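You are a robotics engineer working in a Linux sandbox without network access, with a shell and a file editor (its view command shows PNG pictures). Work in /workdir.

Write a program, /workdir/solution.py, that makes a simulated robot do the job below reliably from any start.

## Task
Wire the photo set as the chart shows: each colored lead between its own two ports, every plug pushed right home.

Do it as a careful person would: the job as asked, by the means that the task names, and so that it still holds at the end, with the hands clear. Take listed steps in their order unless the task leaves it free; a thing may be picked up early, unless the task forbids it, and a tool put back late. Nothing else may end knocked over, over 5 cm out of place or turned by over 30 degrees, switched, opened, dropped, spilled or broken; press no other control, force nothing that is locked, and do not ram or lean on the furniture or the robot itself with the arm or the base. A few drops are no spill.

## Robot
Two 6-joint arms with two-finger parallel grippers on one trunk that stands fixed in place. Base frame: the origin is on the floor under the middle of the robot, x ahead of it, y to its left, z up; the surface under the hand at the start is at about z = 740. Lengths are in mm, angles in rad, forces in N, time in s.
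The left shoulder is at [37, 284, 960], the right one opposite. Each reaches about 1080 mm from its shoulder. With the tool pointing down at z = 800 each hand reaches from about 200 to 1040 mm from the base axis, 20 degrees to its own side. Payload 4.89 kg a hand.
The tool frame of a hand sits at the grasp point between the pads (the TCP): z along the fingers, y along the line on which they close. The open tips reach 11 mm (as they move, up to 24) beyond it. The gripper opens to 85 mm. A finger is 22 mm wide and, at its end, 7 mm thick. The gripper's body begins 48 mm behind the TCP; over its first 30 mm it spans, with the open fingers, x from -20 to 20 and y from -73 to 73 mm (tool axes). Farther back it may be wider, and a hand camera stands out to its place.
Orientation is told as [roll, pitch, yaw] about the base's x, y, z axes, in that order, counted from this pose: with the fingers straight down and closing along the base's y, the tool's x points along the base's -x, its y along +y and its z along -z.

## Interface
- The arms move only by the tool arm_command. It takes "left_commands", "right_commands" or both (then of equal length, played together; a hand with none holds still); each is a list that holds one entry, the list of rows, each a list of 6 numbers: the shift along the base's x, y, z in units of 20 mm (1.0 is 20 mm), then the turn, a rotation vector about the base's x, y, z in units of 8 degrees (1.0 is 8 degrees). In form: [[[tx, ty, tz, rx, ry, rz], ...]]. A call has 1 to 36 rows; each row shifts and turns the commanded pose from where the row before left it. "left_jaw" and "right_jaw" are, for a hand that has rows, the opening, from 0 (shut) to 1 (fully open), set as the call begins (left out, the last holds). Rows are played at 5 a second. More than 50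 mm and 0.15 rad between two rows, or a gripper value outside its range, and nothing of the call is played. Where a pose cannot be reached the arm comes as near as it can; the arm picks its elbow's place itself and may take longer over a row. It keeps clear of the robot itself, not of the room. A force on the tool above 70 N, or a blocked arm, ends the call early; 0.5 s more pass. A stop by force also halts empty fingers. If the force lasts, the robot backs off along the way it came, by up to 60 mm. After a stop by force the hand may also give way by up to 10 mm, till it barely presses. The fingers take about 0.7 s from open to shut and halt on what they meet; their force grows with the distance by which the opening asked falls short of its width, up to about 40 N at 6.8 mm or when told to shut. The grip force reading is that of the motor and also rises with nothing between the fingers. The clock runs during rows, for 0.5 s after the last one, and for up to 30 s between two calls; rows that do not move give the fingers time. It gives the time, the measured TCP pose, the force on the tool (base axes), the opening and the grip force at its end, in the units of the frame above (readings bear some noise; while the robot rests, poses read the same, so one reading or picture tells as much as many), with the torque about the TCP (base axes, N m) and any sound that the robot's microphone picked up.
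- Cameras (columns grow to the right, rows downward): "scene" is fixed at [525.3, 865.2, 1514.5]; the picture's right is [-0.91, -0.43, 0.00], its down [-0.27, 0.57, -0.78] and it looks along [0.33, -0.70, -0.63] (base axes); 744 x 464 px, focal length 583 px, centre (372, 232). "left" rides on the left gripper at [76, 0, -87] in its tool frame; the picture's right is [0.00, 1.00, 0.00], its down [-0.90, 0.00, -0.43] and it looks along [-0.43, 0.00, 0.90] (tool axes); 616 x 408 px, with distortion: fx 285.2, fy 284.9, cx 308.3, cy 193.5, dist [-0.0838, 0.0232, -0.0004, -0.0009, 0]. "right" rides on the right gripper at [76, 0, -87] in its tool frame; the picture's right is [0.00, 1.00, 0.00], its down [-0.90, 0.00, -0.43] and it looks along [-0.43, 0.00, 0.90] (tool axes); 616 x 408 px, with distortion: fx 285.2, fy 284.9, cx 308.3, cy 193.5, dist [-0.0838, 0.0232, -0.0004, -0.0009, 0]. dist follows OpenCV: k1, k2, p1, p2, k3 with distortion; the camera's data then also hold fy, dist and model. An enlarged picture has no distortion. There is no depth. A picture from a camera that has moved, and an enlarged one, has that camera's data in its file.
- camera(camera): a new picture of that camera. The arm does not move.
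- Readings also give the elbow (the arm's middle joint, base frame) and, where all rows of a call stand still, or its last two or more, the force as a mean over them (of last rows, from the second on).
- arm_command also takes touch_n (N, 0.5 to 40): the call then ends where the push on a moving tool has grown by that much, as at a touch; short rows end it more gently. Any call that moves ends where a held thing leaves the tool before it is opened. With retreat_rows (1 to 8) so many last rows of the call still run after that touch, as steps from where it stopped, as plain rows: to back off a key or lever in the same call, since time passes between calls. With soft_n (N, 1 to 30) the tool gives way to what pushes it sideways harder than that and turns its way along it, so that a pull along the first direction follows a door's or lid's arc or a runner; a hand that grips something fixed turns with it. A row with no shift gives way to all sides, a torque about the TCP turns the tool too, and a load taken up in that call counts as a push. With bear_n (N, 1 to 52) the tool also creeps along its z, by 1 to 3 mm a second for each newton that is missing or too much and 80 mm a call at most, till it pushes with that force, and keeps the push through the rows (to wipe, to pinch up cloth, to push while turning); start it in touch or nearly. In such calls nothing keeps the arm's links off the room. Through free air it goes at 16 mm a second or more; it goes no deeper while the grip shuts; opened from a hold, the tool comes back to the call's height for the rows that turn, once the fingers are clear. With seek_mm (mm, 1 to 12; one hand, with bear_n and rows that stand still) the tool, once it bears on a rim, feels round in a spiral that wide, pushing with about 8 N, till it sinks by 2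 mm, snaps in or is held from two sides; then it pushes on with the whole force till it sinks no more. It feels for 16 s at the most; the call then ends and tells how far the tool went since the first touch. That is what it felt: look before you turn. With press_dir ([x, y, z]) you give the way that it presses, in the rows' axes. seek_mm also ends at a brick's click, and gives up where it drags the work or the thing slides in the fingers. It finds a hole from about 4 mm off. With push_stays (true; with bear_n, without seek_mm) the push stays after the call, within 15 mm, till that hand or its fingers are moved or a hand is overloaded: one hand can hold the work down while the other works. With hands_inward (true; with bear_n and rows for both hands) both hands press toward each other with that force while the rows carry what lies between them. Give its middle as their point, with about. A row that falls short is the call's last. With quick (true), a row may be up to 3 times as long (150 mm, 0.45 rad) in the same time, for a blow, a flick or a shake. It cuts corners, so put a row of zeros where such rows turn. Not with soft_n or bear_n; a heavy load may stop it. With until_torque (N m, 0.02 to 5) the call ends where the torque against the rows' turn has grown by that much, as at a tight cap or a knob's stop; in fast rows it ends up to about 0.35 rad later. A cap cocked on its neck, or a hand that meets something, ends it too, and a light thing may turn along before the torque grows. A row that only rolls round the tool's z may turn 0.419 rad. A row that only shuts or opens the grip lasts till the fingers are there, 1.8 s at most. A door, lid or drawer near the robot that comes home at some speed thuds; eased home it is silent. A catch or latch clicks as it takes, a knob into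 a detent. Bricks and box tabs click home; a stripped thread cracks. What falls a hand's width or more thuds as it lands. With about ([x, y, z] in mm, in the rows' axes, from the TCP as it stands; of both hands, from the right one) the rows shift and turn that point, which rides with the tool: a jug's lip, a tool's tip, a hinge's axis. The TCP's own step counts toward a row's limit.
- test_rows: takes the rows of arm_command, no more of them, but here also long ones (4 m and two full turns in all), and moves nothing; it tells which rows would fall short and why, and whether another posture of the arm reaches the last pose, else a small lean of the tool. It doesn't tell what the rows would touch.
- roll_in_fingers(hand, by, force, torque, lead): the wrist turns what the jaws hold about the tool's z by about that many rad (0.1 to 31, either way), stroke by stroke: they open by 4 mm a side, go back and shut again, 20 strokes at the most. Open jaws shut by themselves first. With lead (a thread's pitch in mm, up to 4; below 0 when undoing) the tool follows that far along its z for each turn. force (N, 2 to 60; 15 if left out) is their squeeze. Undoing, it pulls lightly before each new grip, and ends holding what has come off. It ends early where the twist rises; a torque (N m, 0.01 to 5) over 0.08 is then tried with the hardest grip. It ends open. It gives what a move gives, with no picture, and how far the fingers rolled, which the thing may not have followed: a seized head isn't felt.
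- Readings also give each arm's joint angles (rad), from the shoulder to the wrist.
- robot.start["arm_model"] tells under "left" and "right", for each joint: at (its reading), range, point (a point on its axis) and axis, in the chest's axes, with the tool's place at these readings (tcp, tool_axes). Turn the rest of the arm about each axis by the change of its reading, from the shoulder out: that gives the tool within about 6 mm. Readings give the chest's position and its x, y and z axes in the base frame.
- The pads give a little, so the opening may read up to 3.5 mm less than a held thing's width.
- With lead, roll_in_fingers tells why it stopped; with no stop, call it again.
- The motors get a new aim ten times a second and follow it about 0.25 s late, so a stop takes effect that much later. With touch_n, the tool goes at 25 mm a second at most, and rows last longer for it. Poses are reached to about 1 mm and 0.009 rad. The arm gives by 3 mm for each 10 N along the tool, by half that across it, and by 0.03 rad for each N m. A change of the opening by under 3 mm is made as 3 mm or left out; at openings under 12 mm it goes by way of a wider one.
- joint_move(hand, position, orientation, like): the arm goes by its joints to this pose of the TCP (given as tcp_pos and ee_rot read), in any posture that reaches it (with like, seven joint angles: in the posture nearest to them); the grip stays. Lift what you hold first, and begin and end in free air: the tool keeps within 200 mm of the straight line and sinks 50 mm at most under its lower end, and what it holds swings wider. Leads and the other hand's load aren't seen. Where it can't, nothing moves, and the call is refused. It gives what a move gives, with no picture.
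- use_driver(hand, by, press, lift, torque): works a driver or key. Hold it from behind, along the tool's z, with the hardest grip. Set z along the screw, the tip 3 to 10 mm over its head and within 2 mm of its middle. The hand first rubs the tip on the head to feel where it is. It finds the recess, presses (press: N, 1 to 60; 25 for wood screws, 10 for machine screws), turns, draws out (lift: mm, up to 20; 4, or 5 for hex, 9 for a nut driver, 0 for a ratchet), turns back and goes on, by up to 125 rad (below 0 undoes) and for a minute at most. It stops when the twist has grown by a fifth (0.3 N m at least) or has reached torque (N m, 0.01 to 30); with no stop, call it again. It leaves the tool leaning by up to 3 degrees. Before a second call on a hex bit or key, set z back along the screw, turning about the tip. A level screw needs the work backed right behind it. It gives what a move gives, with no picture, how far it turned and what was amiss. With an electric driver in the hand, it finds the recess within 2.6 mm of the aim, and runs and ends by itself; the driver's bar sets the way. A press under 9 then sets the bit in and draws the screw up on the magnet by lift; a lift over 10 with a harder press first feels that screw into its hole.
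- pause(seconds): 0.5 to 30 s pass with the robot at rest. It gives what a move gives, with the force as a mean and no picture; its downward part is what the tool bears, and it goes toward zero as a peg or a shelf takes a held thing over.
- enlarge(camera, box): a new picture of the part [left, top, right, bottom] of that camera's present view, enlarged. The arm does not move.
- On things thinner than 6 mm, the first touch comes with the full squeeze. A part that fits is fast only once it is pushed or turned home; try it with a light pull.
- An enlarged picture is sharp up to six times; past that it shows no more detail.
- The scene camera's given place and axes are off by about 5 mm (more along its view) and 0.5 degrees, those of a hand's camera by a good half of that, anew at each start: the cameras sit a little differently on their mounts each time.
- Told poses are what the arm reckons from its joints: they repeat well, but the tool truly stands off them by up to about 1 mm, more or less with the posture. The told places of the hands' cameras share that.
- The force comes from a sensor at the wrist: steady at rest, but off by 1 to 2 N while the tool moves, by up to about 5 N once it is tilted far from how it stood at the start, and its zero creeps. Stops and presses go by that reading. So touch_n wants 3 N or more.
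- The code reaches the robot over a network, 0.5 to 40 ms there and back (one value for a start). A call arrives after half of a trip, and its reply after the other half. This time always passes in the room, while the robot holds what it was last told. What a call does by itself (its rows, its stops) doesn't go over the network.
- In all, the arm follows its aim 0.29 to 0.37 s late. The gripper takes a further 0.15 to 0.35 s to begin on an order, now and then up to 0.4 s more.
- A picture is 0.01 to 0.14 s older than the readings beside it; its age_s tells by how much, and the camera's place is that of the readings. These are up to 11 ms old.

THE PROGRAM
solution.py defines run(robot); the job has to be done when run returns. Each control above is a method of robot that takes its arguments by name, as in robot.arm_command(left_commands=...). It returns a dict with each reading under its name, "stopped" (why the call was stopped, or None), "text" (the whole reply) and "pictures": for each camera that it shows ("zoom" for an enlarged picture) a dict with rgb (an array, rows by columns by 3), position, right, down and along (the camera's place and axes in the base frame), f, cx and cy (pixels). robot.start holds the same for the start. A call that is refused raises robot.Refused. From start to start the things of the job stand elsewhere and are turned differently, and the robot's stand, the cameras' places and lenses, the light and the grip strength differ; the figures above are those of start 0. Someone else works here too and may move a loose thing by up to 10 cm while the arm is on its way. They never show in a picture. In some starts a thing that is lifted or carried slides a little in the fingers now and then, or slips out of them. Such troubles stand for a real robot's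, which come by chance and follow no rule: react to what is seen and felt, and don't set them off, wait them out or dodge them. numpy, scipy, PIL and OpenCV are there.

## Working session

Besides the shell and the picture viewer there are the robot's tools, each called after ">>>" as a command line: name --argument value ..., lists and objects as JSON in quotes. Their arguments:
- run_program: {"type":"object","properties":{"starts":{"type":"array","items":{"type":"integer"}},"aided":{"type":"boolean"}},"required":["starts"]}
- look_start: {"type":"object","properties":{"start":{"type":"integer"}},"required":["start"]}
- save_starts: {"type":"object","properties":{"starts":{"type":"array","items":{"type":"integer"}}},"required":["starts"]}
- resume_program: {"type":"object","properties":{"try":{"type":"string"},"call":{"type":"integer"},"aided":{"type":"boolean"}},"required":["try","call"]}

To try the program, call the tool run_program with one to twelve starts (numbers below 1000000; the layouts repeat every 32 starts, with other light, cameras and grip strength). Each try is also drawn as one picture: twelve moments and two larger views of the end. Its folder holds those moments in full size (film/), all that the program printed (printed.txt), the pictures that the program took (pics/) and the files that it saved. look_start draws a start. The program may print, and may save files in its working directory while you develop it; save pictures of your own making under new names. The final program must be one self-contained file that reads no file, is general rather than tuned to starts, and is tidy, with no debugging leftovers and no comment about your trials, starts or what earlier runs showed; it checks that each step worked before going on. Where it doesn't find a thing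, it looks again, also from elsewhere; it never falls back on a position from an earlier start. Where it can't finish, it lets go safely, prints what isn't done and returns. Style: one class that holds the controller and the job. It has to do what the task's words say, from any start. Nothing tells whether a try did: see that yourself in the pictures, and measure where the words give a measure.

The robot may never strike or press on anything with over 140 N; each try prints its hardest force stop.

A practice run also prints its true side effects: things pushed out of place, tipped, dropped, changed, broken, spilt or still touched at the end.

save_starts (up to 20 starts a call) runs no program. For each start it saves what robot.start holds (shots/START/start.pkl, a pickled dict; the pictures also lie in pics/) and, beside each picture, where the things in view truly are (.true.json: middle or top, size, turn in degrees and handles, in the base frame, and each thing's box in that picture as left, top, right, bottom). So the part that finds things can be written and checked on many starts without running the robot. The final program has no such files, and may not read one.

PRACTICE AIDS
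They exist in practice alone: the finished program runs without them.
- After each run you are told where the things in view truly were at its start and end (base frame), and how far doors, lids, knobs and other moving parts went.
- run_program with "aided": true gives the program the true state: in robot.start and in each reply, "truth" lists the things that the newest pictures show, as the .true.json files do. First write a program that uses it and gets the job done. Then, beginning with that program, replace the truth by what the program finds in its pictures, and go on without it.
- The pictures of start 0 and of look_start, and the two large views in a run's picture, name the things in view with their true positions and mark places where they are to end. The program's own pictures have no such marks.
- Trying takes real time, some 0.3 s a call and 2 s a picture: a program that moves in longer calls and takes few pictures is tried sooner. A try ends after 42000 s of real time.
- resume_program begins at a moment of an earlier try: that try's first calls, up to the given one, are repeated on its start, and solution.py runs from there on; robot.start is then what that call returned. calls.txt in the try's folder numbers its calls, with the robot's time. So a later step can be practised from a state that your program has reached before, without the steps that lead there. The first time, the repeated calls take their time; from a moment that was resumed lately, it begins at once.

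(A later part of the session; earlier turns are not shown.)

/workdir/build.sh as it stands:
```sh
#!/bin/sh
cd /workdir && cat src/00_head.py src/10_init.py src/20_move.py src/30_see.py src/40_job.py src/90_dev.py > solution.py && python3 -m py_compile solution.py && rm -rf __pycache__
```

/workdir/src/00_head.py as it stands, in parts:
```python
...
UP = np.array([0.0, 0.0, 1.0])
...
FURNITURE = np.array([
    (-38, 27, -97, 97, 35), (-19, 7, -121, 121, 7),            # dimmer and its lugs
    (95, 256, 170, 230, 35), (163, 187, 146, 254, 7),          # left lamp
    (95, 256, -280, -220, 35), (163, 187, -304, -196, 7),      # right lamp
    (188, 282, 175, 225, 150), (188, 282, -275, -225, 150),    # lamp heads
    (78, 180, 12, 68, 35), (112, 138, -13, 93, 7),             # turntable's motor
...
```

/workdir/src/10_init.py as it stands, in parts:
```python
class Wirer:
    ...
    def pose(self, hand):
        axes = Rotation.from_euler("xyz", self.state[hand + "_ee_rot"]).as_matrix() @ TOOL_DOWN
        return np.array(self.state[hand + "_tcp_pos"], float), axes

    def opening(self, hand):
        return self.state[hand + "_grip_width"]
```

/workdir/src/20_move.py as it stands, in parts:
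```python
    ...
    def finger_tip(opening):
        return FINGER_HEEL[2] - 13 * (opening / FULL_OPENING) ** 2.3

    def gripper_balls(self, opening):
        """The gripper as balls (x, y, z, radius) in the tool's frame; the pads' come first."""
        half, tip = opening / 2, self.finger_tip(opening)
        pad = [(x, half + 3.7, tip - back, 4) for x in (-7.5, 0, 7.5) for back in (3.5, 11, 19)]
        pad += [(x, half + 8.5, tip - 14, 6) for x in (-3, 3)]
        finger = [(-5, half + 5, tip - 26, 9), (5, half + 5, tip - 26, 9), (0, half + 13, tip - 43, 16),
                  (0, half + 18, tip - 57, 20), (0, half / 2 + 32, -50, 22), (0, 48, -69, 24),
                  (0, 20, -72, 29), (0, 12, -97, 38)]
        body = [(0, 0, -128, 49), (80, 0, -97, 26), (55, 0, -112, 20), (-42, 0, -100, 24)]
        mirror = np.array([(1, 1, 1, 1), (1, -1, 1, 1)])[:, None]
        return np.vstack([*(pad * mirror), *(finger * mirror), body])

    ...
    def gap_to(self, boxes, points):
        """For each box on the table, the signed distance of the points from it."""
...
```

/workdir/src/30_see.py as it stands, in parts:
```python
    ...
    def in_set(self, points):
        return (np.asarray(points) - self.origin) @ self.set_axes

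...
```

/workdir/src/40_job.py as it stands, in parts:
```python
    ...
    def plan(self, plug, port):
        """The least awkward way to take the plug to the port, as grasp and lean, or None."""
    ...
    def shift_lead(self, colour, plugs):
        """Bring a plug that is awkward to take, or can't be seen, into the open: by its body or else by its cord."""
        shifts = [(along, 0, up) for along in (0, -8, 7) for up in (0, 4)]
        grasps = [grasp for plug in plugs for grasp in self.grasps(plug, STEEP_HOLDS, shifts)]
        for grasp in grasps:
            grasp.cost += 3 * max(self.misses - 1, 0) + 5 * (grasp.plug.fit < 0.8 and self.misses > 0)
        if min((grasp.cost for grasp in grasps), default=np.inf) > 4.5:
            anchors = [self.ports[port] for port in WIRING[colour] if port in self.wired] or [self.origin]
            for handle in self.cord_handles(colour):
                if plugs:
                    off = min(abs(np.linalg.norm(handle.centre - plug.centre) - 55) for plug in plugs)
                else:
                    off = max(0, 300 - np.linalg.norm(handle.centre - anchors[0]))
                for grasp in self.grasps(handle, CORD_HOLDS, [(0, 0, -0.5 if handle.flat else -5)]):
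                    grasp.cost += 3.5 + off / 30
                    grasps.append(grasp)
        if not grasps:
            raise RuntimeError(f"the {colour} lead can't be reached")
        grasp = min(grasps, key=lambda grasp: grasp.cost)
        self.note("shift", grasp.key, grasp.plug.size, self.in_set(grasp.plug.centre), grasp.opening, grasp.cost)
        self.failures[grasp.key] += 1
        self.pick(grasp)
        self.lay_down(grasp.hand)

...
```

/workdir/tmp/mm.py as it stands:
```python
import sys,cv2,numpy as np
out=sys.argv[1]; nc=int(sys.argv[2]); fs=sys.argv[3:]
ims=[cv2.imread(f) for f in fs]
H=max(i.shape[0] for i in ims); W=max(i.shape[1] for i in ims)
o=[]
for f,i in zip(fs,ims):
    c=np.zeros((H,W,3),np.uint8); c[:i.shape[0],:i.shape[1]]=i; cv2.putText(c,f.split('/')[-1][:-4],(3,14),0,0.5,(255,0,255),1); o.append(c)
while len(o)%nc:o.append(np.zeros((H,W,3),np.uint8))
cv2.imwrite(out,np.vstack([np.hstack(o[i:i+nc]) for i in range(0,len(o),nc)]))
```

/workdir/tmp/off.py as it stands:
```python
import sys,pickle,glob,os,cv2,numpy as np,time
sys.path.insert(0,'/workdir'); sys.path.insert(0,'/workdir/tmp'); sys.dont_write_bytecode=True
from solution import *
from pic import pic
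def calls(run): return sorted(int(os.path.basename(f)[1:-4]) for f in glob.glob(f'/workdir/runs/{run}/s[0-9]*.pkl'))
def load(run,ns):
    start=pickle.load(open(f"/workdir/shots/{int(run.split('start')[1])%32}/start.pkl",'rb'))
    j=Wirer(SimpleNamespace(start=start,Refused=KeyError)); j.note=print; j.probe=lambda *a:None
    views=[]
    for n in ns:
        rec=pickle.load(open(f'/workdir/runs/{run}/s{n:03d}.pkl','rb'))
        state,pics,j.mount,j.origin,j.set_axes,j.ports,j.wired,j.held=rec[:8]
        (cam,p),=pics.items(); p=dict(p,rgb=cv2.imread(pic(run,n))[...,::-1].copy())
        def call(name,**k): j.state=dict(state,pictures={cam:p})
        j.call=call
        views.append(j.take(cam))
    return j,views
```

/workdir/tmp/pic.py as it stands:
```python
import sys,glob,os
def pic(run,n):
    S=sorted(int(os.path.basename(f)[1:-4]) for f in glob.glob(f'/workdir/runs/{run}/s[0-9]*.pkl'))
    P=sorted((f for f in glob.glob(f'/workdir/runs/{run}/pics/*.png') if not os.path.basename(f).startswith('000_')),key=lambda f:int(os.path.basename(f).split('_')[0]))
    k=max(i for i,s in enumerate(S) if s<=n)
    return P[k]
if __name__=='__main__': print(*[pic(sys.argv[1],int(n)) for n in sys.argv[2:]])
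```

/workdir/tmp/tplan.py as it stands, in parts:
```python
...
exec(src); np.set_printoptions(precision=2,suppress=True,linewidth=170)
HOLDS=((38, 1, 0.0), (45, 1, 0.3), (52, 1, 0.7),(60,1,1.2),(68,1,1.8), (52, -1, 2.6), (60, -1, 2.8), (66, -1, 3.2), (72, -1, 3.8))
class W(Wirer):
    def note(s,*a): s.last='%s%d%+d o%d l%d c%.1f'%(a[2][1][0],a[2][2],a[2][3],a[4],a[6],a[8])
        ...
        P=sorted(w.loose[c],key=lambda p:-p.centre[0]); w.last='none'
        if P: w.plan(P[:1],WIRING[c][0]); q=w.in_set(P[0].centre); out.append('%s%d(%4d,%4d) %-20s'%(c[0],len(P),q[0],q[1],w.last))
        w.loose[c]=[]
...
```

```bash
cd /workdir && python3 - <<'E'
def sub(f,a,b):
    s=open(f).read(); assert s.count(a)==1,(f,a,s.count(a)); open(f,'w').write(s.replace(a,b))
sub('src/40_job.py','''        if not grasps:
            raise''','''        if not grasps:
            self.misses = 0
            raise''')
sub('tmp/tplan.py','w.plan(P[:1],','w.plan(P[0],')
sub('tmp/tplan.py','HOLDS=((38, 1, 0.0), (45, 1, 0.3), (52, 1, 0.7),(60,1,1.2),(68,1,1.8), (52, -1, 2.6), (60, -1, 2.8), (66, -1, 3.2), (72, -1, 3.8))\n','')
E
./build.sh && cd tmp && time python3 tplan.py
```

```text
 0 y2(  41, 164) l52+1 o31 l210 c2.4  g2( -54, 174) l38+1 o31 l224 c0.3  r2( -83,-176) r38+1 o36 l270 c2.5  b2(  60,-227) none                
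 1 y2(  93, 134) l60+1 o31 l119 c3.0  g2(  39, 203) l38+1 o31 l232 c0.3  r2( -89,-228) r38+1 o36 l270 c2.4  b2(  61,-208) r60+1 o20 l247 c6.6 
 2 y2(  58, 158) none                 g2( -21, 245) l38+1 o31 l232 c0.4  r2( -88,-210) none                 b2(  49,-245) r38+1 o31 l142 c0.5 
 3 y2(  56, 210) l72-1 o20 l97 c9.0   g2( -87, 123) l38+1 o31 l232 c0.5  r2( -21,-181) r38+1 o36 l270 c3.3  b2(  72,-178) r60+1 o31 l247 c2.1 
 4 y2(  72, 150) l60+1 o31 l119 c4.1  g2( -36, 196) l38+1 o31 l232 c0.2  r2( -88, -92) r38+1 o36 l270 c2.6  b2(  58,-194) r63-1 o31 l112 c5.7 
 5 y2(  37, 211) l38+1 o31 l247 c0.1  g2( -89, 198) l38+1 o31 l224 c0.5  r2( -80,-215) r38+1 o36 l270 c2.5  b2(  77,-206) none                
 6 y2(  33, 209) l45+1 o31 l247 c1.3  g2( -89, 128) l38+1 o31 l232 c0.1  r2( -11,-188) r38+1 o36 l270 c2.5  b2( -65,-106) r38+1 o24 l119 c2.9 
 7 y2(  53, 216) l38+1 o31 l255 c0.7  g2( -59, 190) l38+1 o31 l232 c0.2  r2( -58,-129) r38+1 o36 l270 c2.4  b2(  41,-245) r38+1 o31 l112 c0.2 
 8 y2(  55, 193) l52+1 o24 l210 c3.9  g2( -75, 114) l38+1 o31 l224 c0.2  r2( -68,-244) r38+1 o36 l270 c2.5  b2(  38,-231) r38+1 o31 l105 c0.2 
 9 y2(  65, 230) l38+1 o24 l255 c2.6  g2( -35, 166) l38+1 o31 l232 c0.3  r2( -77,-130) r38+1 o36 l270 c2.5  b2(  43,-185) r52+1 o31 l119 c1.2 
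10 y2(  62, 238) l38+1 o31 l247 c0.3  g2( -44, 165) l38+1 o31 l224 c0.3  r2( -66,-154) r38+1 o36 l270 c2.6  b2(  39,-247) r38+1 o31 l105 c0.3 
11 y2(  60, 191) l45+1 o24 l239 c3.7  g2( -86, 194) l38+1 o31 l210 c0.6  r2( -69,-146) r38+1 o36 l270 c2.4  b2(  71,-179) r52+1 o31 l119 c2.0 
12 y2(  64, 178) none                 g2( -64, 157) l38+1 o31 l239 c0.3  r2( -23,-235) r38+1 o36 l270 c2.5  b2(  34,-172) r45+1 o31 l119 c0.5 
13 y2(  54, 236) l38+1 o31 l255 c0.3  g2( -37, 191) l38+1 o31 l232 c0.1  r2( -48,-150) r38+1 o36 l270 c2.3  b2(  56,-197) r45+1 o31 l112 c2.7 
14 y2(  66, 163) none                 g2( -88, 184) l38+1 o31 l232 c0.4  r2( -81,-221) r38+1 o36 l270 c2.5  b2(  75,-221) none                
15 y2(  71, 192) none                 g2( -39, 225) l38+1 o31 l232 c0.1  r2( -87,-160) r38+1 o36 l270 c2.4  b2(  35,-231) r38+1 o31 l112 c0.4 
16 y2(  40, 151) l60+1 o31 l119 c2.6  g2( -61, 127) l38+1 o31 l232 c0.1  r2( -89, -84) r38+1 o36 l270 c2.5  b2(  78,-143) none                
17 y2(  49, 224) l38+1 o31 l255 c0.2  g2( -92, 177) l38+1 o31 l232 c0.4  r2( -70, -87) none                 b2(  36,-214) r38+1 o31 l112 c0.3 
18 y2(  31, 223) l38+1 o31 l255 c0.3  g2( -73, 133) l38+1 o31 l232 c0.4  r2( -61,-186) r38+1 o36 l270 c2.5  b2(  51,-210) r60+1 o24 l247 c5.2 
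19 y2(  55, 183) l52+1 o24 l210 c3.9  g2( -27, 248) l38+1 o31 l232 c0.3  r2(  25,-174) r38+1 o36 l270 c3.2  b2(  72,-247) none                
20 y2(  38, 235) l38+1 o31 l255 c0.1  g2( -31, 149) l38+1 o31 l232 c0.1  r2( -71,-143) r38+1 o36 l270 c2.5  b2(  67,-179) r60+1 o31 l247 c3.3 
21 y2(  42, 195) l52+1 o31 l210 c2.5  g2( -69,  67) none                 r2( -41,-179) r38+1 o36 l270 c2.4  b2(  68,-148) none                
22 y2( -62,  69) none                 g2(  -2, 189) l38+1 o31 l239 c0.1  r2( -64,-101) r38+1 o29 l270 c4.9  b2(  34,-209) r52+1 o31 l119 c1.3 
23 y2(  54, 235) l38+1 o31 l247 c0.2  g2( -13, 172) l38+1 o31 l224 c0.3  r2( -70,-192) r38+1 o36 l270 c2.6  b2(  60,-232) r45+1 o31 l105 c2.4 
24 y2(  61, 231) l38+1 o31 l262 c0.6  g2( -89, 213) l38+1 o31 l247 c0.3  r2( -77,-220) r38+1 o36 l270 c2.7  b2(  48,-234) r52+1 o31 l127 c1.4 
25 y2(  41, 229) l38+1 o31 l255 c0.1  g2( -82, 120) l38+1 o31 l239 c0.0  r2(  35,-240) r38+1 o29 l270 c5.2  b2( -75, -90) none                
26 y2(  58, 176) none                 g2( -91, 196) l38+1 o31 l210 c0.3  r2( -56,-156) r38+1 o36 l270 c2.6  b2(  63,-222) none                
27 y2(  44, 223) l38+1 o31 l255 c0.1  g2( -80, 171) l38+1 o31 l232 c0.3  r2( -71,-136) r38+1 o36 l270 c2.5  b2(  48,-176) r52+1 o31 l119 c0.7 
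28 y2(  36, 215) l38+1 o31 l255 c0.3  g2( -84, 144) l38+1 o31 l232 c0.4  r2( -79,-224) r38+1 o36 l270 c2.5  b2(  76,-187) r72-1 o20 l270 c9.2 
29 y2(  49, 213) l38+1 o31 l255 c0.4  g2( -51, 137) l38+1 o31 l232 c0.1  r2( -75,-209) r38+1 o36 l270 c2.4  b2(  60,-152) none                
30 y2( -74,  48) none                 g2( -44, 165) l38+1 o31 l232 c0.2  r2( -71, -92) r38+1 o29 l270 c4.7  b2(  55,-217) r72-1 o20 l262 c8.9 
31 y2(  68, 234) l38+1 o31 l262 c1.8  g2( -71, 150) l38+1 o31 l247 c0.3  r2( -63,-212) r38+1 o36 l270 c2.5  b2(  65,-215) r38+1 o31 l127 c1.5 
real	0m20.945s
user	0m20.460s
sys	0m0.141s
```

```bash
cd /workdir/tmp && python3 - <<'E'
from off import *
for run,n in (('018_start22',417),('018_start22',443),('018_start22',547),('018_start6',483),('018_start6',509)):
    j,v=load(run,[n]); p,a=j.pose('right'); op=j.opening('right')
    out=[]
    for up in (0,5,10,15,17.5,20,22,25,30):
        P=p+(up-60)*UP
        B=j.gripper_balls(op); c=P+B[:,:3]@a.T
        g=j.gap_to(FURNITURE[:1],c)[0]-B[:,3]
        out.append('%g:%.1f(%d)'%(up,g.min(),g.argmin()))
    print(op,out)
    c=j.in_set(p+(17.5-60)*UP); 
    # nearest dimmer corner/edge in tool frame
    P=p+((17.5 if n==417 else 20.5)-60)*UP
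    for y in (-97,-90,-80): print('   ',((j.origin+j.set_axes@(-38,y,34.5))-P)@a, j.finger_tip(op))
E
```

```text
29.2 ['0:3.1(6)', '5:3.1(6)', '10:3.1(6)', '15:3.1(6)', '17.5:3.3(6)', '20:3.8(3)', '22:3.8(3)', '25:4.5(3)', '30:6.8(0)']
    [ 4.85 25.39 19.74] 22.886576504676988
    [ 9.06 25.46 25.34] 22.886576504676988
    [15.07 25.57 33.33] 22.886576504676988
29.2 ['0:0.8(10)', '5:0.8(10)', '10:0.8(10)', '15:0.8(10)', '17.5:1.4(10)', '20:2.8(10)', '22:3.5(6)', '25:4.1(6)', '30:5.9(3)']
    [ 5.75 25.79 17.49] 22.886576504676988
    [12.05 25.87 20.53] 22.886576504676988
    [21.05 25.98 24.88] 22.886576504676988
29.2 ['0:1.9(20)', '5:1.9(20)', '10:1.9(20)', '15:2.0(20)', '17.5:2.9(20)', '20:3.0(11)', '22:3.1(11)', '25:4.1(11)', '30:6.7(14)']
    [ -6.43 -25.32  19.01] 22.886576504676988
    [-12.72 -25.32  22.1 ] 22.886576504676988
    [-21.7  -25.33  26.5 ] 22.886576504676988
30.7 ['0:0.9(6)', '5:0.9(6)', '10:0.9(6)', '15:0.9(6)', '17.5:0.9(6)', '20:1.8(6)', '22:3.0(6)', '25:5.4(6)', '30:9.9(3)']
    [21.14  7.94 30.45] 22.750609823967682
    [25.72 12.74 32.68] 22.750609823967682
    [32.27 19.59 35.85] 22.750609823967682
30.7 ['0:1.7(11)', '5:1.7(11)', '10:1.7(11)', '15:1.7(11)', '17.5:1.7(11)', '20:2.2(11)', '22:3.2(11)', '25:5.3(11)', '30:9.6(11)']
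    [-22.55  -8.01  30.55] 22.750609823967682
    [-27.1  -12.85  32.76] 22.750609823967682
    [-33.6  -19.76  35.93] 22.750609823967682
```

```bash
cd /workdir && python3 - <<'E'
def sub(f,a,b):
    s=open(f).read(); assert s.count(a)==1,(f,a,s.count(a)); open(f,'w').write(s.replace(a,b))
sub('src/20_move.py','''        pad += [(x, half + 8.5, tip - 14, 6) for x in (-3, 3)]
''','''        pad += [(x, half + 8.5, tip - back, 5) for x in (-3, 3) for back in (7, 16)]
''')
E
./build.sh && cd tmp && python3 tplan.py | grep -E "^(22|30|25|17| 6| 4|16) "
```

```text
 4 y2(  72, 150) l60+1 o31 l119 c4.1  g2( -36, 196) l38+1 o31 l232 c0.2  r2( -88, -92) r38+1 o36 l270 c2.6  b2(  58,-194) r63-1 o31 l112 c5.7 
 6 y2(  33, 209) l45+1 o31 l247 c1.3  g2( -89, 128) l38+1 o31 l232 c0.1  r2( -11,-188) r38+1 o36 l270 c2.5  b2( -65,-106) r38+1 o24 l119 c2.7 
16 y2(  40, 151) l60+1 o31 l119 c2.6  g2( -61, 127) l38+1 o31 l232 c0.1  r2( -89, -84) r38+1 o36 l270 c2.5  b2(  78,-143) none                
17 y2(  49, 224) l38+1 o31 l255 c0.2  g2( -92, 177) l38+1 o31 l232 c0.4  r2( -70, -87) none                 b2(  36,-214) r38+1 o31 l112 c0.3 
22 y2( -62,  69) none                 g2(  -2, 189) l38+1 o31 l239 c0.1  r2( -64,-101) r38+1 o25 l270 c6.7  b2(  34,-209) r52+1 o31 l119 c1.3 
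25 y2(  41, 229) l38+1 o31 l255 c0.1  g2( -82, 120) l38+1 o31 l239 c0.0  r2(  35,-240) r38+1 o29 l270 c5.2  b2( -75, -90) none                
30 y2( -74,  48) none                 g2( -44, 165) l38+1 o31 l232 c0.2  r2( -71, -92) r38+1 o29 l270 c4.5  b2(  55,-217) r72-1 o20 l262 c8.9 
```

>>> run_program --starts '[22,6,25,30,21,17,3,14]' --aided true

```text
start 22: the program ran to its end; ended at 863 s after 338 calls; force stops 0; side effects: none; picture: runs/019_start22/film.png
truly, at the start (base frame, mm): yellow lead middle [699.0, 276.0, 746.0]; yellow plug middle [672.0, 144.0, 746.0], turned -179.0 degrees; yellow plug middle [726.0, 145.0, 746.0], turned -179.0 degrees; green lead middle [806.0, 399.0, 742.0]; green plug middle [733.0, 284.0, 746.0], turned 159.0 degrees; green plug middle [784.0, 265.0, 746.0], turned 159.0 degrees; red lead middle [697.0, -150.0, 742.0]; red plug middle [670.0, -17.0, 746.0], turned 0.0 degrees; red plug middle [724.0, -17.0, 746.0], turned 0.0 degrees; blue lead middle [823.0, -261.0, 742.0]; blue plug middle [769.0, -136.0, 746.0], turned 12.0 degrees; blue plug middle [822.0, -125.0, 746.0], turned 12.0 degrees
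truly, at the end (base frame, mm): yellow lead middle [839.0, 236.0, 801.0]; yellow plug middle [788.0, 152.0, 784.0], turned 45.0 degrees; yellow plug middle [915.0, 279.0, 785.0], turned 120.0 degrees; green lead middle [870.0, 200.0, 826.0]; green plug middle [788.0, 104.0, 785.0], turned 165.0 degrees; green plug middle [897.0, 120.0, 784.0], turned 151.0 degrees; red lead middle [873.0, -24.0, 789.0]; red plug middle [788.0, 56.0, 785.0], turned -178.0 degrees; red plug middle [913.0, -35.0, 785.0], turned -180.0 degrees; blue lead middle [834.0, -122.0, 802.0]; blue plug middle [788.0, 8.0, 784.0], turned -180.0 degrees; blue plug middle [915.0, -170.0, 784.0], turned 30.0 degrees
open: []
{'shift': 2}

start 6: the program ran to its end; ended at 1051 s after 427 calls; force stops 0; side effects: none; picture: runs/019_start6/film.png
truly, at the start (base frame, mm): yellow lead middle [828.0, 371.0, 742.0]; yellow plug middle [768.0, 249.0, 746.0], turned 165.0 degrees; yellow plug middle [820.0, 235.0, 746.0], turned 165.0 degrees; green lead middle [714.0, 289.0, 742.0]; green plug middle [646.0, 171.0, 746.0], turned 162.0 degrees; green plug middle [697.0, 154.0, 746.0], turned 162.0 degrees; red lead middle [763.0, -289.0, 742.0]; red plug middle [723.0, -159.0, 746.0], turned 6.0 degrees; red plug middle [776.0, -154.0, 746.0], turned 6.0 degrees; blue lead middle [775.0, -193.0, 749.0]; blue plug middle [674.0, -101.0, 746.0], turned 32.0 degrees; blue plug middle [720.0, -72.0, 746.0], turned 32.0 degrees
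truly, at the end (base frame, mm): yellow lead middle [835.0, 221.0, 801.0]; yellow plug middle [788.0, 102.0, 784.0], turned 30.0 degrees; yellow plug middle [915.0, 230.0, 784.0], turned 158.0 degrees; green lead middle [858.0, 129.0, 801.0]; green plug middle [788.0, 54.0, 784.0], turned 15.0 degrees; green plug middle [897.0, 70.0, 784.0], turned 142.0 degrees; red lead middle [887.0, -78.0, 794.0]; red plug middle [788.0, 6.0, 785.0], turned 180.0 degrees; red plug middle [913.0, -85.0, 785.0], turned 180.0 degrees; blue lead middle [888.0, -95.0, 820.0]; blue plug middle [787.0, -42.0, 785.0], turned -91.0 degrees; blue plug middle [915.0, -220.0, 784.0], turned -135.0 degrees
open: []
{'  call': 2, 'red the plug slipped out of the fingers': 1, 'shift': 3}

start 25: the program ran to its end; ended at 854 s after 343 calls; force stops 0; side effects: none; picture: runs/019_start25/film.png
truly, at the start (base frame, mm): yellow lead middle [821.0, 441.0, 743.0]; yellow plug middle [776.0, 312.0, 746.0], turned 171.0 degrees; yellow plug middle [829.0, 305.0, 746.0], turned 172.0 degrees; green lead middle [737.0, 328.0, 742.0]; green plug middle [655.0, 220.0, 746.0], turned 154.0 degrees; green plug middle [703.0, 196.0, 746.0], turned 154.0 degrees; red lead middle [818.0, -291.0, 742.0]; red plug middle [770.0, -164.0, 746.0], turned 10.0 degrees; red plug middle [823.0, -156.0, 746.0], turned 10.0 degrees; blue lead middle [756.0, -136.0, 743.0]; blue plug middle [667.0, -39.0, 746.0], turned 36.0 degrees; blue plug middle [710.0, -7.0, 746.0], turned 36.0 degrees; sample mug middle [1033.0, 102.0, 830.0], turned -70.0 degrees
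truly, at the end (base frame, mm): yellow lead middle [833.0, 273.0, 801.0]; yellow plug middle [788.0, 152.0, 784.0], turned 45.0 degrees; yellow plug middle [915.0, 280.0, 784.0], turned 165.0 degrees; green lead middle [857.0, 179.0, 801.0]; green plug middle [788.0, 104.0, 784.0], turned 14.0 degrees; green plug middle [897.0, 120.0, 784.0], turned 150.0 degrees; red lead middle [888.0, -27.0, 793.0]; red plug middle [788.0, 56.0, 785.0], turned 179.0 degrees; red plug middle [913.0, -35.0, 785.0], turned -180.0 degrees; blue lead middle [864.0, -72.0, 799.0]; blue plug middle [788.0, 8.0, 784.0], turned 90.0 degrees; blue plug middle [915.0, -170.0, 785.0], turned 105.0 degrees
open: []
{'shift': 2}

start 30: the program ran to its end; ended at 2398 s after 1003 calls; force stops 0; side effects: none; picture: runs/019_start30/film.png
truly, at the start (base frame, mm): yellow lead middle [763.0, 185.0, 742.0]; yellow plug middle [661.0, 91.0, 746.0], turned 162.0 degrees; yellow plug middle [712.0, 74.0, 746.0], turned 162.0 degrees; green lead middle [742.0, 327.0, 742.0]; green plug middle [690.0, 202.0, 746.0], turned 169.0 degrees; green plug middle [743.0, 191.0, 746.0], turned 169.0 degrees; red lead middle [697.0, -192.0, 742.0]; red plug middle [662.0, -61.0, 746.0], turned 3.0 degrees; red plug middle [716.0, -58.0, 746.0], turned 3.0 degrees; blue lead middle [862.0, -318.0, 742.0]; blue plug middle [791.0, -202.0, 746.0], turned 20.0 degrees; blue plug middle [842.0, -183.0, 746.0], turned 20.0 degrees
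truly, at the end (base frame, mm): yellow lead middle [977.0, 200.0, 773.0]; yellow plug middle [915.0, 230.0, 785.0], turned 128.0 degrees; yellow plug middle [934.0, 271.0, 752.0], turned 68.0 degrees; green lead middle [859.0, 138.0, 812.0]; green plug middle [788.0, 54.0, 784.0], turned 90.0 degrees; green plug middle [897.0, 70.0, 784.0], turned 142.0 degrees; red lead middle [873.0, -75.0, 789.0]; red plug middle [788.0, 5.0, 785.0], turned -180.0 degrees; red plug middle [913.0, -86.0, 785.0], turned 179.0 degrees; blue lead middle [868.0, -171.0, 809.0]; blue plug middle [788.0, -42.0, 784.0], turned 83.0 degrees; blue plug middle [915.0, -221.0, 784.0], turned 150.0 degrees
open: ['dimmer LAMP A']
{'shift': 9, 'seek': 1, 'regrip': 2, 'yellow the plug did not go into left lamp': 1, 'left the plug slipped out of the fingers': 1, '  call': 10, 'touch': 2, "yellow something is in the fingers' way": 2, "yellow the yellow lead can't be reached": 6, 'yellow the lead is caught': 3, 'left no place to lay the plug down': 4, 'yellow no place to lay the plug down': 1}

start 21: the program ran to its end; ended at 1066 s after 423 calls; force stops 0; side effects: none; picture: runs/019_start21/film.png
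truly, at the start (base frame, mm): yellow lead middle [823.0, 357.0, 742.0]; yellow plug middle [777.0, 229.0, 746.0], turned 172.0 degrees; yellow plug middle [830.0, 221.0, 746.0], turned 172.0 degrees; green lead middle [674.0, 221.0, 742.0]; green plug middle [666.0, 86.0, 746.0], turned -172.0 degrees; green plug middle [719.0, 93.0, 746.0], turned -172.0 degrees; red lead middle [677.0, -261.0, 742.0]; red plug middle [697.0, -127.0, 746.0], turned -20.0 degrees; red plug middle [748.0, -145.0, 746.0], turned -20.0 degrees; blue lead middle [854.0, -252.0, 742.0]; blue plug middle [804.0, -130.0, 746.0], turned 17.0 degrees; blue plug middle [855.0, -114.0, 746.0], turned 17.0 degrees
truly, at the end (base frame, mm): yellow lead middle [842.0, 221.0, 800.0]; yellow plug middle [788.0, 102.0, 784.0], turned 31.0 degrees; yellow plug middle [915.0, 230.0, 784.0], turned 120.0 degrees; green lead middle [846.0, 144.0, 825.0]; green plug middle [788.0, 53.0, 784.0], turned 129.0 degrees; green plug middle [897.0, 70.0, 784.0], turned 143.0 degrees; red lead middle [884.0, -73.0, 795.0]; red plug middle [788.0, 5.0, 785.0], turned -180.0 degrees; red plug middle [913.0, -85.0, 785.0], turned -180.0 degrees; blue lead middle [814.0, -172.0, 804.0]; blue plug middle [788.0, -42.0, 784.0], turned -97.0 degrees
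open: []
{'shift': 4, '  call': 2, 'touch': 2, "blue something is in the fingers' way": 1}

start 17: the program ran to its end; ended at 764 s after 314 calls; force stops 0; side effects: none; picture: runs/019_start17/film.png
truly, at the start (base frame, mm): yellow lead middle [782.0, 374.0, 742.0]; yellow plug middle [787.0, 238.0, 746.0], turned -167.0 degrees; yellow plug middle [839.0, 250.0, 746.0], turned -167.0 degrees; green lead middle [618.0, 313.0, 740.0]; green plug middle [649.0, 180.0, 746.0], turned -155.0 degrees; green plug middle [698.0, 203.0, 746.0], turned -155.0 degrees; red lead middle [748.0, -182.0, 747.0]; red plug middle [667.0, -77.0, 746.0], turned 25.0 degrees; red plug middle [715.0, -53.0, 746.0], turned 25.0 degrees; blue lead middle [750.0, -293.0, 742.0]; blue plug middle [776.0, -160.0, 746.0], turned -23.0 degrees; blue plug middle [826.0, -180.0, 746.0], turned -23.0 degrees
truly, at the end (base frame, mm): yellow lead middle [835.0, 215.0, 803.0]; yellow plug middle [788.0, 102.0, 784.0], turned -7.0 degrees; yellow plug middle [915.0, 230.0, 784.0], turned 165.0 degrees; green lead middle [856.0, 128.0, 801.0]; green plug middle [788.0, 54.0, 784.0], turned 7.0 degrees; green plug middle [897.0, 70.0, 784.0], turned 143.0 degrees; red lead middle [872.0, -75.0, 788.0]; red plug middle [788.0, 6.0, 785.0], turned -180.0 degrees; red plug middle [913.0, -85.0, 785.0], turned -180.0 degrees; blue lead middle [831.0, -171.0, 802.0]; blue plug middle [788.0, -42.0, 784.0], turned 180.0 degrees; blue plug middle [915.0, -220.0, 784.0], turned 22.0 degrees
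open: []
{'shift': 1}

start 3: the program ran to its end; ended at 933 s after 380 calls; force stops 0; side effects: none; picture: runs/019_start3/film.png
truly, at the start (base frame, mm): yellow lead middle [848.0, 371.0, 742.0]; yellow plug middle [791.0, 248.0, 746.0], turned 166.0 degrees; yellow plug middle [843.0, 236.0, 746.0], turned 166.0 degrees; green lead middle [616.0, 254.0, 740.0]; green plug middle [655.0, 124.0, 746.0], turned -152.0 degrees; green plug middle [703.0, 149.0, 746.0], turned -152.0 degrees; red lead middle [796.0, -279.0, 742.0]; red plug middle [715.0, -170.0, 746.0], turned 25.0 degrees; red plug middle [764.0, -147.0, 746.0], turned 25.0 degrees; blue lead middle [862.0, -283.0, 744.0]; blue plug middle [811.0, -170.0, 746.0], turned 29.0 degrees; blue plug middle [858.0, -144.0, 746.0], turned 29.0 degrees
truly, at the end (base frame, mm): yellow lead middle [834.0, 228.0, 799.0]; yellow plug middle [788.0, 102.0, 784.0], turned 134.0 degrees; yellow plug middle [915.0, 230.0, 784.0], turned 121.0 degrees; green lead middle [849.0, 142.0, 815.0]; green plug middle [788.0, 54.0, 784.0], turned 121.0 degrees; green plug middle [897.0, 70.0, 784.0], turned 143.0 degrees; red lead middle [882.0, -72.0, 794.0]; red plug middle [788.0, 5.0, 785.0], turned -180.0 degrees; red plug middle [913.0, -85.0, 785.0], turned 180.0 degrees; blue lead middle [847.0, -170.0, 794.0]; blue plug middle [788.0, -42.0, 784.0], turned 82.0 degrees; blue plug middle [915.0, -220.0, 785.0], turned 150.0 degrees
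open: []
{'shift': 2, '  call': 1, 'red the right hand did not arrive: stopped in row ': 1, 'right the plug slipped out of the fingers': 1}

start 14: the program ran to its end; ended at 1043 s after 411 calls; force stops 0; side effects: none; picture: runs/019_start14/film.png
truly, at the start (base frame, mm): yellow lead middle [867.0, 325.0, 742.0]; yellow plug middle [802.0, 205.0, 746.0], turned 163.0 degrees; yellow plug middle [853.0, 189.0, 746.0], turned 163.0 degrees; green lead middle [633.0, 328.0, 742.0]; green plug middle [649.0, 193.0, 746.0], turned -162.0 degrees; green plug middle [701.0, 210.0, 746.0], turned -162.0 degrees; red lead middle [640.0, -304.0, 742.0]; red plug middle [657.0, -169.0, 746.0], turned -19.0 degrees; red plug middle [708.0, -187.0, 746.0], turned -19.0 degrees; blue lead middle [834.0, -320.0, 742.0]; blue plug middle [810.0, -186.0, 746.0], turned -1.0 degrees; blue plug middle [864.0, -187.0, 746.0], turned -1.0 degrees
truly, at the end (base frame, mm): yellow lead middle [876.0, 209.0, 795.0]; yellow plug middle [788.0, 102.0, 784.0], turned 45.0 degrees; yellow plug middle [915.0, 230.0, 784.0], turned 29.0 degrees; green lead middle [854.0, 139.0, 828.0]; green plug middle [788.0, 54.0, 784.0], turned 15.0 degrees; green plug middle [897.0, 70.0, 784.0], turned 143.0 degrees; red lead middle [874.0, -74.0, 789.0]; red plug middle [788.0, 6.0, 785.0], turned -180.0 degrees; red plug middle [913.0, -85.0, 785.0], turned 179.0 degrees; blue lead middle [818.0, -178.0, 803.0]; blue plug middle [788.0, -42.0, 784.0], turned 82.0 degrees; blue plug middle [915.0, -220.0, 784.0], turned -53.0 degrees
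open: []
{'shift': 4, '  call': 1}
```

```bash
cd /workdir && grep -vE "check |close |^\S+ \S+ grip" runs/019_start30/log.txt | cut -c1-170 | sed 's/stopped in row.*asked.*/TOUCH/' | head -75
```

```text
[14 t23] origin [787.4   29.75 740.33]
[27 t50]   loose yellow [-73.  50.   7.] dir -108 tilt [2. 2.] (13.0, 13.0) fit 0.92 True [1.68 2.82 3.2  3.99 5.  ]
[27 t50]   truth err [0.32 1.08 1.6 ] tilt 0
[27 t50]   loose yellow [-125.   66.    7.] dir -108 tilt [2. 2.] (13.0, 13.0) fit 0.88 True [1.52 2.84 2.74 3.68 5.  ]
[27 t50]   truth err [-0.17 -0.    1.56] tilt 0
[27 t50] shift ('yellow', 'left', 105, 1) (13.0, 13.0) [-73.48  50.06   7.15] 31.0 2.78
[33 t82] lay down [ 13.65 192.48  32.48] 1.11
[51 t132]   loose yellow [-22. 201.  11.] dir -140 tilt [-0. 45.] (13.0, 13.0) fit 0.94 False [ 4.55 -0.18 40.23 86.2   6.  ]
[51 t132]   truth err [-1.38  0.87  2.36] tilt 0
[51 t132]   loose yellow [-122.   66.    7.] dir -117 tilt [2. 0.] (13.0, 13.0) fit 0.94 True [1.12 3.55 8.92 5.66 4.  ]
[51 t132]   truth err [1.01 0.09 1.12] tilt 0
[51 t132] plan left lamp ('yellow', 'left', 45, 1) open 31.0 lean 217.5 cost 0.64 0.61
[59 t169]   truth hover off(plug axes) [ 0.64  0.62 -5.29] tilt 2 yaw 120.0
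[65 t177] press [-1.29 -0.69] 8.9:2 8.8:7 8.8:14 8.3:20
[67 t179]   truth rim off(plug axes) [-0.34  1.12 -5.9 ] tilt 2 yaw 121.0
[68 t196] seek [ 4.01 -0.49 -2.87] [ 0.92 -1.44  3.44] None 
[75 t204] press [ 2.81 -1.29] -3.6:9 -4.5:14 -4.6:20 -4.6:27 -4.6:34 -4.6:38
[76 t206] regrip
[86 t220] press [ 3.41 -1.69] -4.7:10 -4.8:17 -4.8:23 -4.8:30 -4.8:37 -4.8:41 -4.8:46
[87 t222] regrip
[91 t226]   truth failed off(plug axes) [ -8.71  -1.94 -18.84] tilt 46 yaw 76.0
[91 t226] TROUBLE wire_plug yellow the plug did not go into left lamp
[92 t226]   truth lost off(plug axes) [ -8.71  -1.94 -18.84] tilt 46 yaw 76.0
[93 t228] TROUBLE check_hold left the plug slipped out of the fingers
[122 t286]   loose yellow [-31. 115.   7.] dir -134 tilt [ 1. -4.] (13.0, 13.0) fit 0.96 True [ 2.49  2.79 -8.54  8.    4.  ]
[122 t286]   truth err [ 1.28 -0.07  1.6 ] tilt 0
[122 t286] shift ('yellow', 'left', 65, -1) (13.0, 13.0) [-31.47 114.67   7.18] 31.0 4.27
[127 t310]   call 5 None TOUCH
[127 t310] touch [ 0.06  0.64 17.86]
[127 t310] TROUBLE wire_plug yellow something is in the fingers' way
[155 t368]   loose yellow [-31. 115.   7.] dir -134 tilt [ 1. -4.] (13.0, 13.0) fit 0.95 True [ 2.28  2.56 -7.68  7.19  4.  ]
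[155 t368]   truth err [ 1.39 -0.02  1.56] tilt 0
[155 t368] shift ('yellow', 'left', 65, 1) (13.0, 13.0) [-31.36 114.72   7.15] 31.0 4.27
[159 t397]   call 5 None TOUCH
[159 t397] touch [-0.51  0.57 17.62]
[159 t397] TROUBLE wire_plug yellow something is in the fingers' way
[187 t455]   loose yellow [-31. 115.   7.] dir -134 tilt [ 1. -3.] (13.0, 13.0) fit 0.96 True [ 2.25  2.89 -6.05  5.52  4.  ]
[187 t455]   truth err [ 1.27 -0.04  1.51] tilt 0
[187 t455] shift ('yellow', 'left', 90, -1) (4.0, 4.0) [ 28.36 144.9    2.  ] 22.0 4.04
[192 t482] lay down [ 45.35 159.7   25.57] 0.39
[210 t526]   loose yellow [-29. 180.   8.] dir -136 tilt [1. 1.] (13.0, 13.0) fit 0.91 True [2.89 1.38 2.08 6.56 5.  ]
[210 t526]   truth err [-0.49  1.14  0.98] tilt 0
[210 t526] plan left lamp ('yellow', 'left', 38, 1) open 31.0 lean 210.0 cost 2.22 2.12
[218 t563]   truth hover off(plug axes) [-0.19  0.16 -0.63] tilt 1 yaw 120.0
[228 t576] press [ 0.83 -0.73] 9.0:0 7.0:5 5.8:10 4.5:13 3.9:18 -0.7:18 snap -1.0:25 -1.0:27
[244 t610]   loose yellow [137. 241.  15.] dir -177 tilt [-31. -15.] (13.0, 13.0) fit 0.61 False 
[244 t610]   truth err [ 1.58 -0.32  1.11] tilt 22
[244 t610] TROUBLE wire_plug yellow the yellow lead can't be reached
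[294 t743]   loose yellow [137. 241.  16.] dir 180 tilt [-27. -13.] (13.0, 13.0) fit 0.63 False 
[294 t743]   truth err [ 1.03 -0.25  1.88] tilt 22
[294 t743] TROUBLE wire_plug yellow the yellow lead can't be reached
[320 t800]   loose yellow [138. 242.  17.] dir 178 tilt [-25.  -9.] (13.0, 13.0) fit 0.61 False 
[320 t800]   truth err [2.11 1.04 3.51] tilt 22
[320 t800] TROUBLE wire_plug yellow the yellow lead can't be reached
[346 t870]   loose green [-97. 177.   7.] dir -101 tilt [1. 0.] (13.0, 13.0) fit 0.93 True [1.42 1.03 0.36 2.1  6.  ]
[346 t870]   truth err [-0.64 -0.03  1.53] tilt 0
[346 t870]   loose green [-54. 169.   7.] dir -104 tilt [0. 2.] (13.0, 13.0) fit 0.92 True [1.67 0.22 3.52 2.59 6.  ]
[346 t870]   truth err [-0.86  0.12  1.56] tilt 0
[346 t870] plan turntable ('green', 'left', 38, 1) open 31.0 lean 232.5 cost 0.41 0.25
[354 t914]   truth hover off(plug axes) [ 0.05  0.55 -0.7 ] tilt 1 yaw 141.0
[363 t925] press [ 0.18 -1.07] 9.1:0 7.3:4 5.7:9 4.4:14 0.5:14 snap -0.5:19 -0.6:25
[379 t959]   loose green [-97. 160.   7.] dir -177 tilt [1. 1.] (13.0, 13.0) fit 0.92 True [0.85 1.41 1.83 1.36 6.  ]
[379 t959]   truth err [-0.49 -0.94  1.3 ] tilt 0
[379 t959] plan dimmer MOTOR ('green', 'left', 45, 1) open 31.0 lean 180.0 cost 0.56 0.53
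[387 t999]   truth hover off(plug axes) [ 0.78 -0.25 -0.76] tilt 1 yaw 91.0
[395 t1009] press [0.05 0.03] 8.4:1 6.0:3 4.1:8 0.4:8 snap -0.2:13 -0.3:21
[412 t1050]   loose red [-71. -92.   6.] dir 94 tilt [2. 0.] (18.0, 13.0) fit 0.94 True [-0.6   2.83  0.63  2.1   6.  ]
[412 t1050]   truth err [0.45 0.05 0.68] tilt 0
[412 t1050]   loose red [-125.  -96.    6.] dir 94 tilt [2. 0.] (18.0, 13.0) fit 0.82 True [-0.95  3.33  0.25  3.24  5.  ]
[412 t1050]   truth err [ 0.66 -0.44  0.57] tilt 0
[412 t1050] plan battery ('red', 'right', 38, 1) open 29.0 lean 270.0 cost 4.7 2.15
[420 t1095]   truth hover off(plug axes) [0.99 0.31 1.97] tilt 0 yaw 179.0
[430 t1108] press [0.09 0.05] 8.7:0 7.6:6 6.3:11 4.7:14 4.8:21 0.3:20 snap 0.3:27 0.2:31
[446 t1144]   loose red [-105.  -89.    6.] dir 165 tilt [ 1. -3.] (18.0, 13.0) fit 0.89 True [-0.78  0.84 -7.61  4.03  6.  ]
[446 t1144]   truth err [ 0.03 -0.15  0.42] tilt 0
```

```bash
cd /workdir && python3 - <<'E'
import pickle,glob
for f in sorted(glob.glob('runs/019_start30/s0[5-9]*.pkl'))[:12]:
    s=pickle.load(open(f,'rb'))[0]; print(f[-7:],s['left_wrist_torque'],s['left_contact_force'])
E
for s in 22 6 25 30 21 17 3 14; do python3 - $s <<'E'
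import sys,re
L=open(f'/workdir/runs/019_start{sys.argv[1]}/log.txt').read().split('\n')
for i,l in enumerate(L):
    if 'loose' in l and 'truth err' in L[i+1] and ('False' in l or not L[i+1].endswith('tilt 0')):
        nxt=next((m for m in L[i+2:i+9] if 'hover' in m or 'shift' in m),'')
        print(sys.argv[1],re.sub(' +',' ',l)[:150],'|',re.sub(' +',' ',L[i+1].split('err')[1]),'|',re.sub(' +',' ',nxt.split(']',1)[-1]).replace('truth hover off(plug axes)','')[:36])
E
done
```

```text
051.pkl [0.28, -0.16, -0.01] [-0.9, -0.9, -2.7]
053.pkl [0.27, -0.31, 0.08] [-1.3, -0.9, 2.6]
059.pkl [0.04, -0.27, -0.15] [-1.6, 0.5, -2.1]
067.pkl [0.15, -0.32, -0.07] [-1.2, -0.4, -1.7]
091.pkl [0.15, -0.28, -0.06] [-1.6, 0.4, 1.2]
092.pkl [0.15, -0.28, -0.06] [-1.6, 0.4, 1.2]
098.pkl [-0.27, -0.12, -0.2] [-1.4, 2.1, -0.2]
22 [50 t136] loose yellow [ 48. 174. 8.] dir -83 tilt [-2. 0.] (13.0, 13.0) fit 0.91 True [ 3.07 -2.31 1.83 8.55 6. ] |  [-0.6 0.78 0.64] tilt 6 |   [ 1.38 -0.58 -0.6 ] tilt 5 yaw 120
6 [230 t558] loose red [ -58. -184. 7.] dir 175 tilt [-1. 0.] (18.0, 13.0) fit 0.92 True [ 1.51 -0.96 2.47 2.52 6. ] |  [0.93 0.45 0.28] tilt 2 |  shift ('red', 'right', 65, 1) (18.0
6 [310 t763] loose blue [ 51. -86. 20.] dir 146 tilt [-20. -37.] (13.0, 13.0) fit 0.85 False  |  [-0.56 -3.7 6.23] tilt 22 |  shift ('blue', 'right', 78, -1) (13
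6 [310 t763] loose blue [ -59. -148. 7.] dir -152 tilt [-4. -2.] (13.0, 13.0) fit 0.77 True [ 0.76 -7.51 -4. 13.44 5. ] |  [ 0.46 0.32 -0.29] tilt 4 |  shift ('blue', 'right', 78, -1) (13
6 [334 t830] loose blue [ -60. -148. 7.] dir -151 tilt [-4. 1.] (13.0, 13.0) fit 0.91 True [ 1.29 -4.79 1.98 8.14 6. ] |  [ 0.96 0.67 -0.06] tilt 4 |   [ 1.87 -0.42 0.4 ] tilt 1 yaw -134
6 [366 t904] loose blue [ -59. -148. 7.] dir -150 tilt [-3. -0.] (13.0, 13.0) fit 0.91 True [ 1.17 -4.28 -0.85 6.3 6. ] |  [ 0.61 0.96 -0.1 ] tilt 3 |  shift ('blue', 'right', 78, 1) (13.
6 [390 t968] loose blue [ -77. -158. 7.] dir 139 tilt [-4. -2.] (13.0, 13.0) fit 0.9 True [ 1.7 -5.85 -2.21 12.31 6. ] |  [ 0.66 -0.63 0.09] tilt 6 |   [1.44 0.42 0.52] tilt 4 yaw -91.0
25 [61 t134] loose yellow [-14. 234. 10.] dir -137 tilt [ 0. 34.] (13.0, 13.0) fit 0.92 False [ 3.55 0.46 31.75 62.91 6. ] |  [1.92 0.59 1.4 ] tilt 0 |   [ 0.94 0.12 -1.73] tilt 9 yaw 42.0
25 [250 t627] loose blue [ -60. -195. 7.] dir -168 tilt [-3. 1.] (13.0, 13.0) fit 0.94 True [ 1.6 -3.22 3.21 5.85 6. ] |  [1.65 0.2 0.38] tilt 4 |   [ 2.29 -0.35 0.78] tilt 3 yaw 104.
25 [308 t773] loose blue [ -75. -159. 7.] dir 144 tilt [ 1. -2.] (13.0, 13.0) fit 0.93 True [ 0.45 0.98 -4.11 1.22 6. ] |  [ 1.45 -0.19 0.05] tilt 1 |   [ 2.43 -0.78 0.55] tilt 0 yaw 90.0
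30 [51 t132] loose yellow [-22. 201. 11.] dir -140 tilt [-0. 45.] (13.0, 13.0) fit 0.94 False [ 4.55 -0.18 40.23 86.2 6. ] |  [-1.38 0.87 2.36] tilt 0 |   [ 0.64 0.62 -5.29] tilt 2 yaw 120.
30 [244 t610] loose yellow [137. 241. 15.] dir -177 tilt [-31. -15.] (13.0, 13.0) fit 0.61 False  |  [ 1.58 -0.32 1.11] tilt 22 | 
30 [294 t743] loose yellow [137. 241. 16.] dir 180 tilt [-27. -13.] (13.0, 13.0) fit 0.63 False  |  [ 1.03 -0.25 1.88] tilt 22 | 
30 [320 t800] loose yellow [138. 242. 17.] dir 178 tilt [-25. -9.] (13.0, 13.0) fit 0.61 False  |  [2.11 1.04 3.51] tilt 22 | 
30 [583 t1481] loose yellow [137. 242. 17.] dir 178 tilt [-26. -3.] (13.0, 13.0) fit 0.61 False  |  [1.1 1.38 3. ] tilt 22 |  shift ('yellow', 'left', 90, 1) (4.
30 [686 t1704] loose yellow [143. 243. 20.] dir -180 tilt [-21. -20.] (13.0, 13.0) fit 0.79 False  |  [-2.5 1.74 6.63] tilt 21 | 
30 [736 t1816] loose yellow [143. 243. 20.] dir -179 tilt [-21. -19.] (13.0, 13.0) fit 0.78 False  |  [-2.57 1.73 6.62] tilt 21 | 
30 [786 t1927] loose yellow [143. 243. 20.] dir -180 tilt [-22. -20.] (13.0, 13.0) fit 0.7 False  |  [-2.29 1.82 6.46] tilt 21 | 
30 [812 t1986] loose yellow [143. 242. 18.] dir -179 tilt [-23. -25.] (13.0, 13.0) fit 0.62 False  |  [-2.32 0.7 4.31] tilt 21 |  shift ('yellow', 'left', 90, -1) (4
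30 [914 t2200] loose yellow [149. 242. 20.] dir 179 tilt [-22. -20.] (13.0, 13.0) fit 0.76 False  |  [-2.4 1.66 6.56] tilt 22 |  shift ('yellow', 'left', 65, -1) (4
30 [964 t2313] loose yellow [149. 243. 20.] dir 179 tilt [-22. -20.] (13.0, 13.0) fit 0.77 False  |  [-2.54 1.82 6.72] tilt 22 |  shift ('yellow', 'left', 65, 1) (4.
21 [353 t902] loose blue [ -0. -278. 7.] dir 168 tilt [-6. 0.] (13.0, 13.0) fit 0.95 True [ 0.5 -7.34 0.17 14.5 6. ] |  [ 2.1 -1.62 -1.63] tilt 7 |   [ 0.58 -0.85 1.98] tilt 0 yaw 38.0
3 [255 t626] loose red [ -67. -193. 7.] dir 176 tilt [-2. 0.] (18.0, 13.0) fit 0.93 True [-0.07 -2.07 5.22 2.59 6. ] |  [ 0.77 0.38 -0.53] tilt 2 |   [0.14 0.55 1.54] tilt 1 yaw 179.0
14 [51 t121] loose yellow [ 39. 227. 14.] dir -147 tilt [ 3. 29.] (13.0, 13.0) fit 0.87 False [ 7.41 3.24 27.91 60.13 6. ] |  [-0.85 1.42 2.39] tilt -2 |   [-0.41 0.36 -3.11] tilt 3 yaw 25.0
14 [274 t674] loose blue [ 76. -224. 6.] dir 88 tilt [ 2. -5.] (13.0, 13.0) fit 0.93 True [ 0.21 3.1 -8.92 7.88 6. ] |  [ 0.15 -0.02 -0.15] tilt -2 |  shift ('blue', 'right', 90, 1) (4.0
```

```bash
cd /workdir && python3 tmp/mm.py tmp/v.png 3 $(python3 tmp/pic.py 019_start30 41 112 200 218 234 244); grep -vE "check |close |truth" runs/019_start30/log.txt | cut -c1-130 | sed 's/stopped in row.*asked.*/TOUCH/' | awk '/^\[583/,/^\[74/'
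```

```text
[583 t1481]   loose yellow [137. 242.  17.] dir 178 tilt [-26.  -3.] (13.0, 13.0) fit 0.61 False 
[583 t1481] shift ('yellow', 'left', 90, 1) (4.0, 4.0) [137.35 195.76  93.67] 22.0 6.38
[587 t1497] grip 2.9 33.5 [ 0.48  0.   -0.46]
[588 t1498]   call 12 None TOUCH
[589 t1500] TROUBLE wire_plug yellow the lead is caught
[590 t1500] TROUBLE lay_down left no place to lay the plug down
[591 t1501]   call 5 pop TOUCH
[628 t1575] plan left lamp ('yellow', 'left', 38, 1) open 31.0 lean 127.5 cost 0.03 0.0
[633 t1595] grip 13.1 34.7 [-0.36  0.    0.73]
[646 t1615] press [ 0.66 -0.39] 10.1:3 8.8:8 7.7:13 6.8:18 2.2:16 snap 2.1:24 2.2:30
[686 t1704]   loose yellow [143. 243.  20.] dir -180 tilt [-21. -20.] (13.0, 13.0) fit 0.79 False 
[686 t1704] TROUBLE wire_plug yellow the yellow lead can't be reached
[736 t1816]   loose yellow [143. 243.  20.] dir -179 tilt [-21. -19.] (13.0, 13.0) fit 0.78 False 
[736 t1816] TROUBLE wire_plug yellow the yellow lead can't be reached
[786 t1927]   loose yellow [143. 243.  20.] dir -180 tilt [-22. -20.] (13.0, 13.0) fit 0.7 False 
[786 t1927] TROUBLE wire_plug yellow the yellow lead can't be reached
[812 t1986]   loose yellow [143. 242.  18.] dir -179 tilt [-23. -25.] (13.0, 13.0) fit 0.62 False 
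[812 t1986] shift ('yellow', 'left', 90, -1) (4.0, 4.0) [140.18 198.85  91.89] 22.0 7.34
[816 t2002] grip 2.9 33.9 [-0.3   0.   -0.24]
[817 t2003]   call 12 None TOUCH
[818 t2004]   call 35 pop 
[818 t2004] TROUBLE wire_plug yellow the lead is caught
[819 t2004] TROUBLE lay_down left no place to lay the plug down
[820 t2006]   call 5 None TOUCH
[857 t2076] plan left lamp ('yellow', 'left', 38, 1) open 31.0 lean 127.5 cost 0.05 0.0
[862 t2094] grip 13.1 34.0 [-0.07 -0.   -0.53]
[876 t2115] press [ 1.37 -0.59] 9.2:2 8.0:7 6.4:12 5.4:16 4.8:22 1.1:22 snap 1.1:29 1.1:32
[914 t2200]   loose yellow [149. 242.  20.] dir 179 tilt [-22. -20.] (13.0, 13.0) fit 0.76 False 
[914 t2200] shift ('yellow', 'left', 65, -1) (4.0, 4.0) [125.06 171.12  98.75] 22.0 8.38
[918 t2214] grip 0.0 27.7 [ 0.17 -0.   -0.43]
[919 t2217] TROUBLE wire_plug yellow no place to lay the plug down
[920 t2217] TROUBLE lay_down left no place to lay the plug down
[921 t2224]   call 5 None TOUCH
[964 t2313]   loose yellow [149. 243.  20.] dir 179 tilt [-22. -20.] (13.0, 13.0) fit 0.77 False 
[964 t2313] shift ('yellow', 'left', 65, 1) (4.0, 4.0) [145.23 208.39  84.5 ] 22.0 7.31
[968 t2330] grip 1.9 33.9 [-0.11 -0.    0.27]
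[969 t2332]   call 12 None TOUCH
[970 t2333] TROUBLE wire_plug yellow the lead is caught
[971 t2333] TROUBLE lay_down left no place to lay the plug down
[972 t2335]   call 5 None TOUCH
[1003 t2398] end cpu 454.66
```

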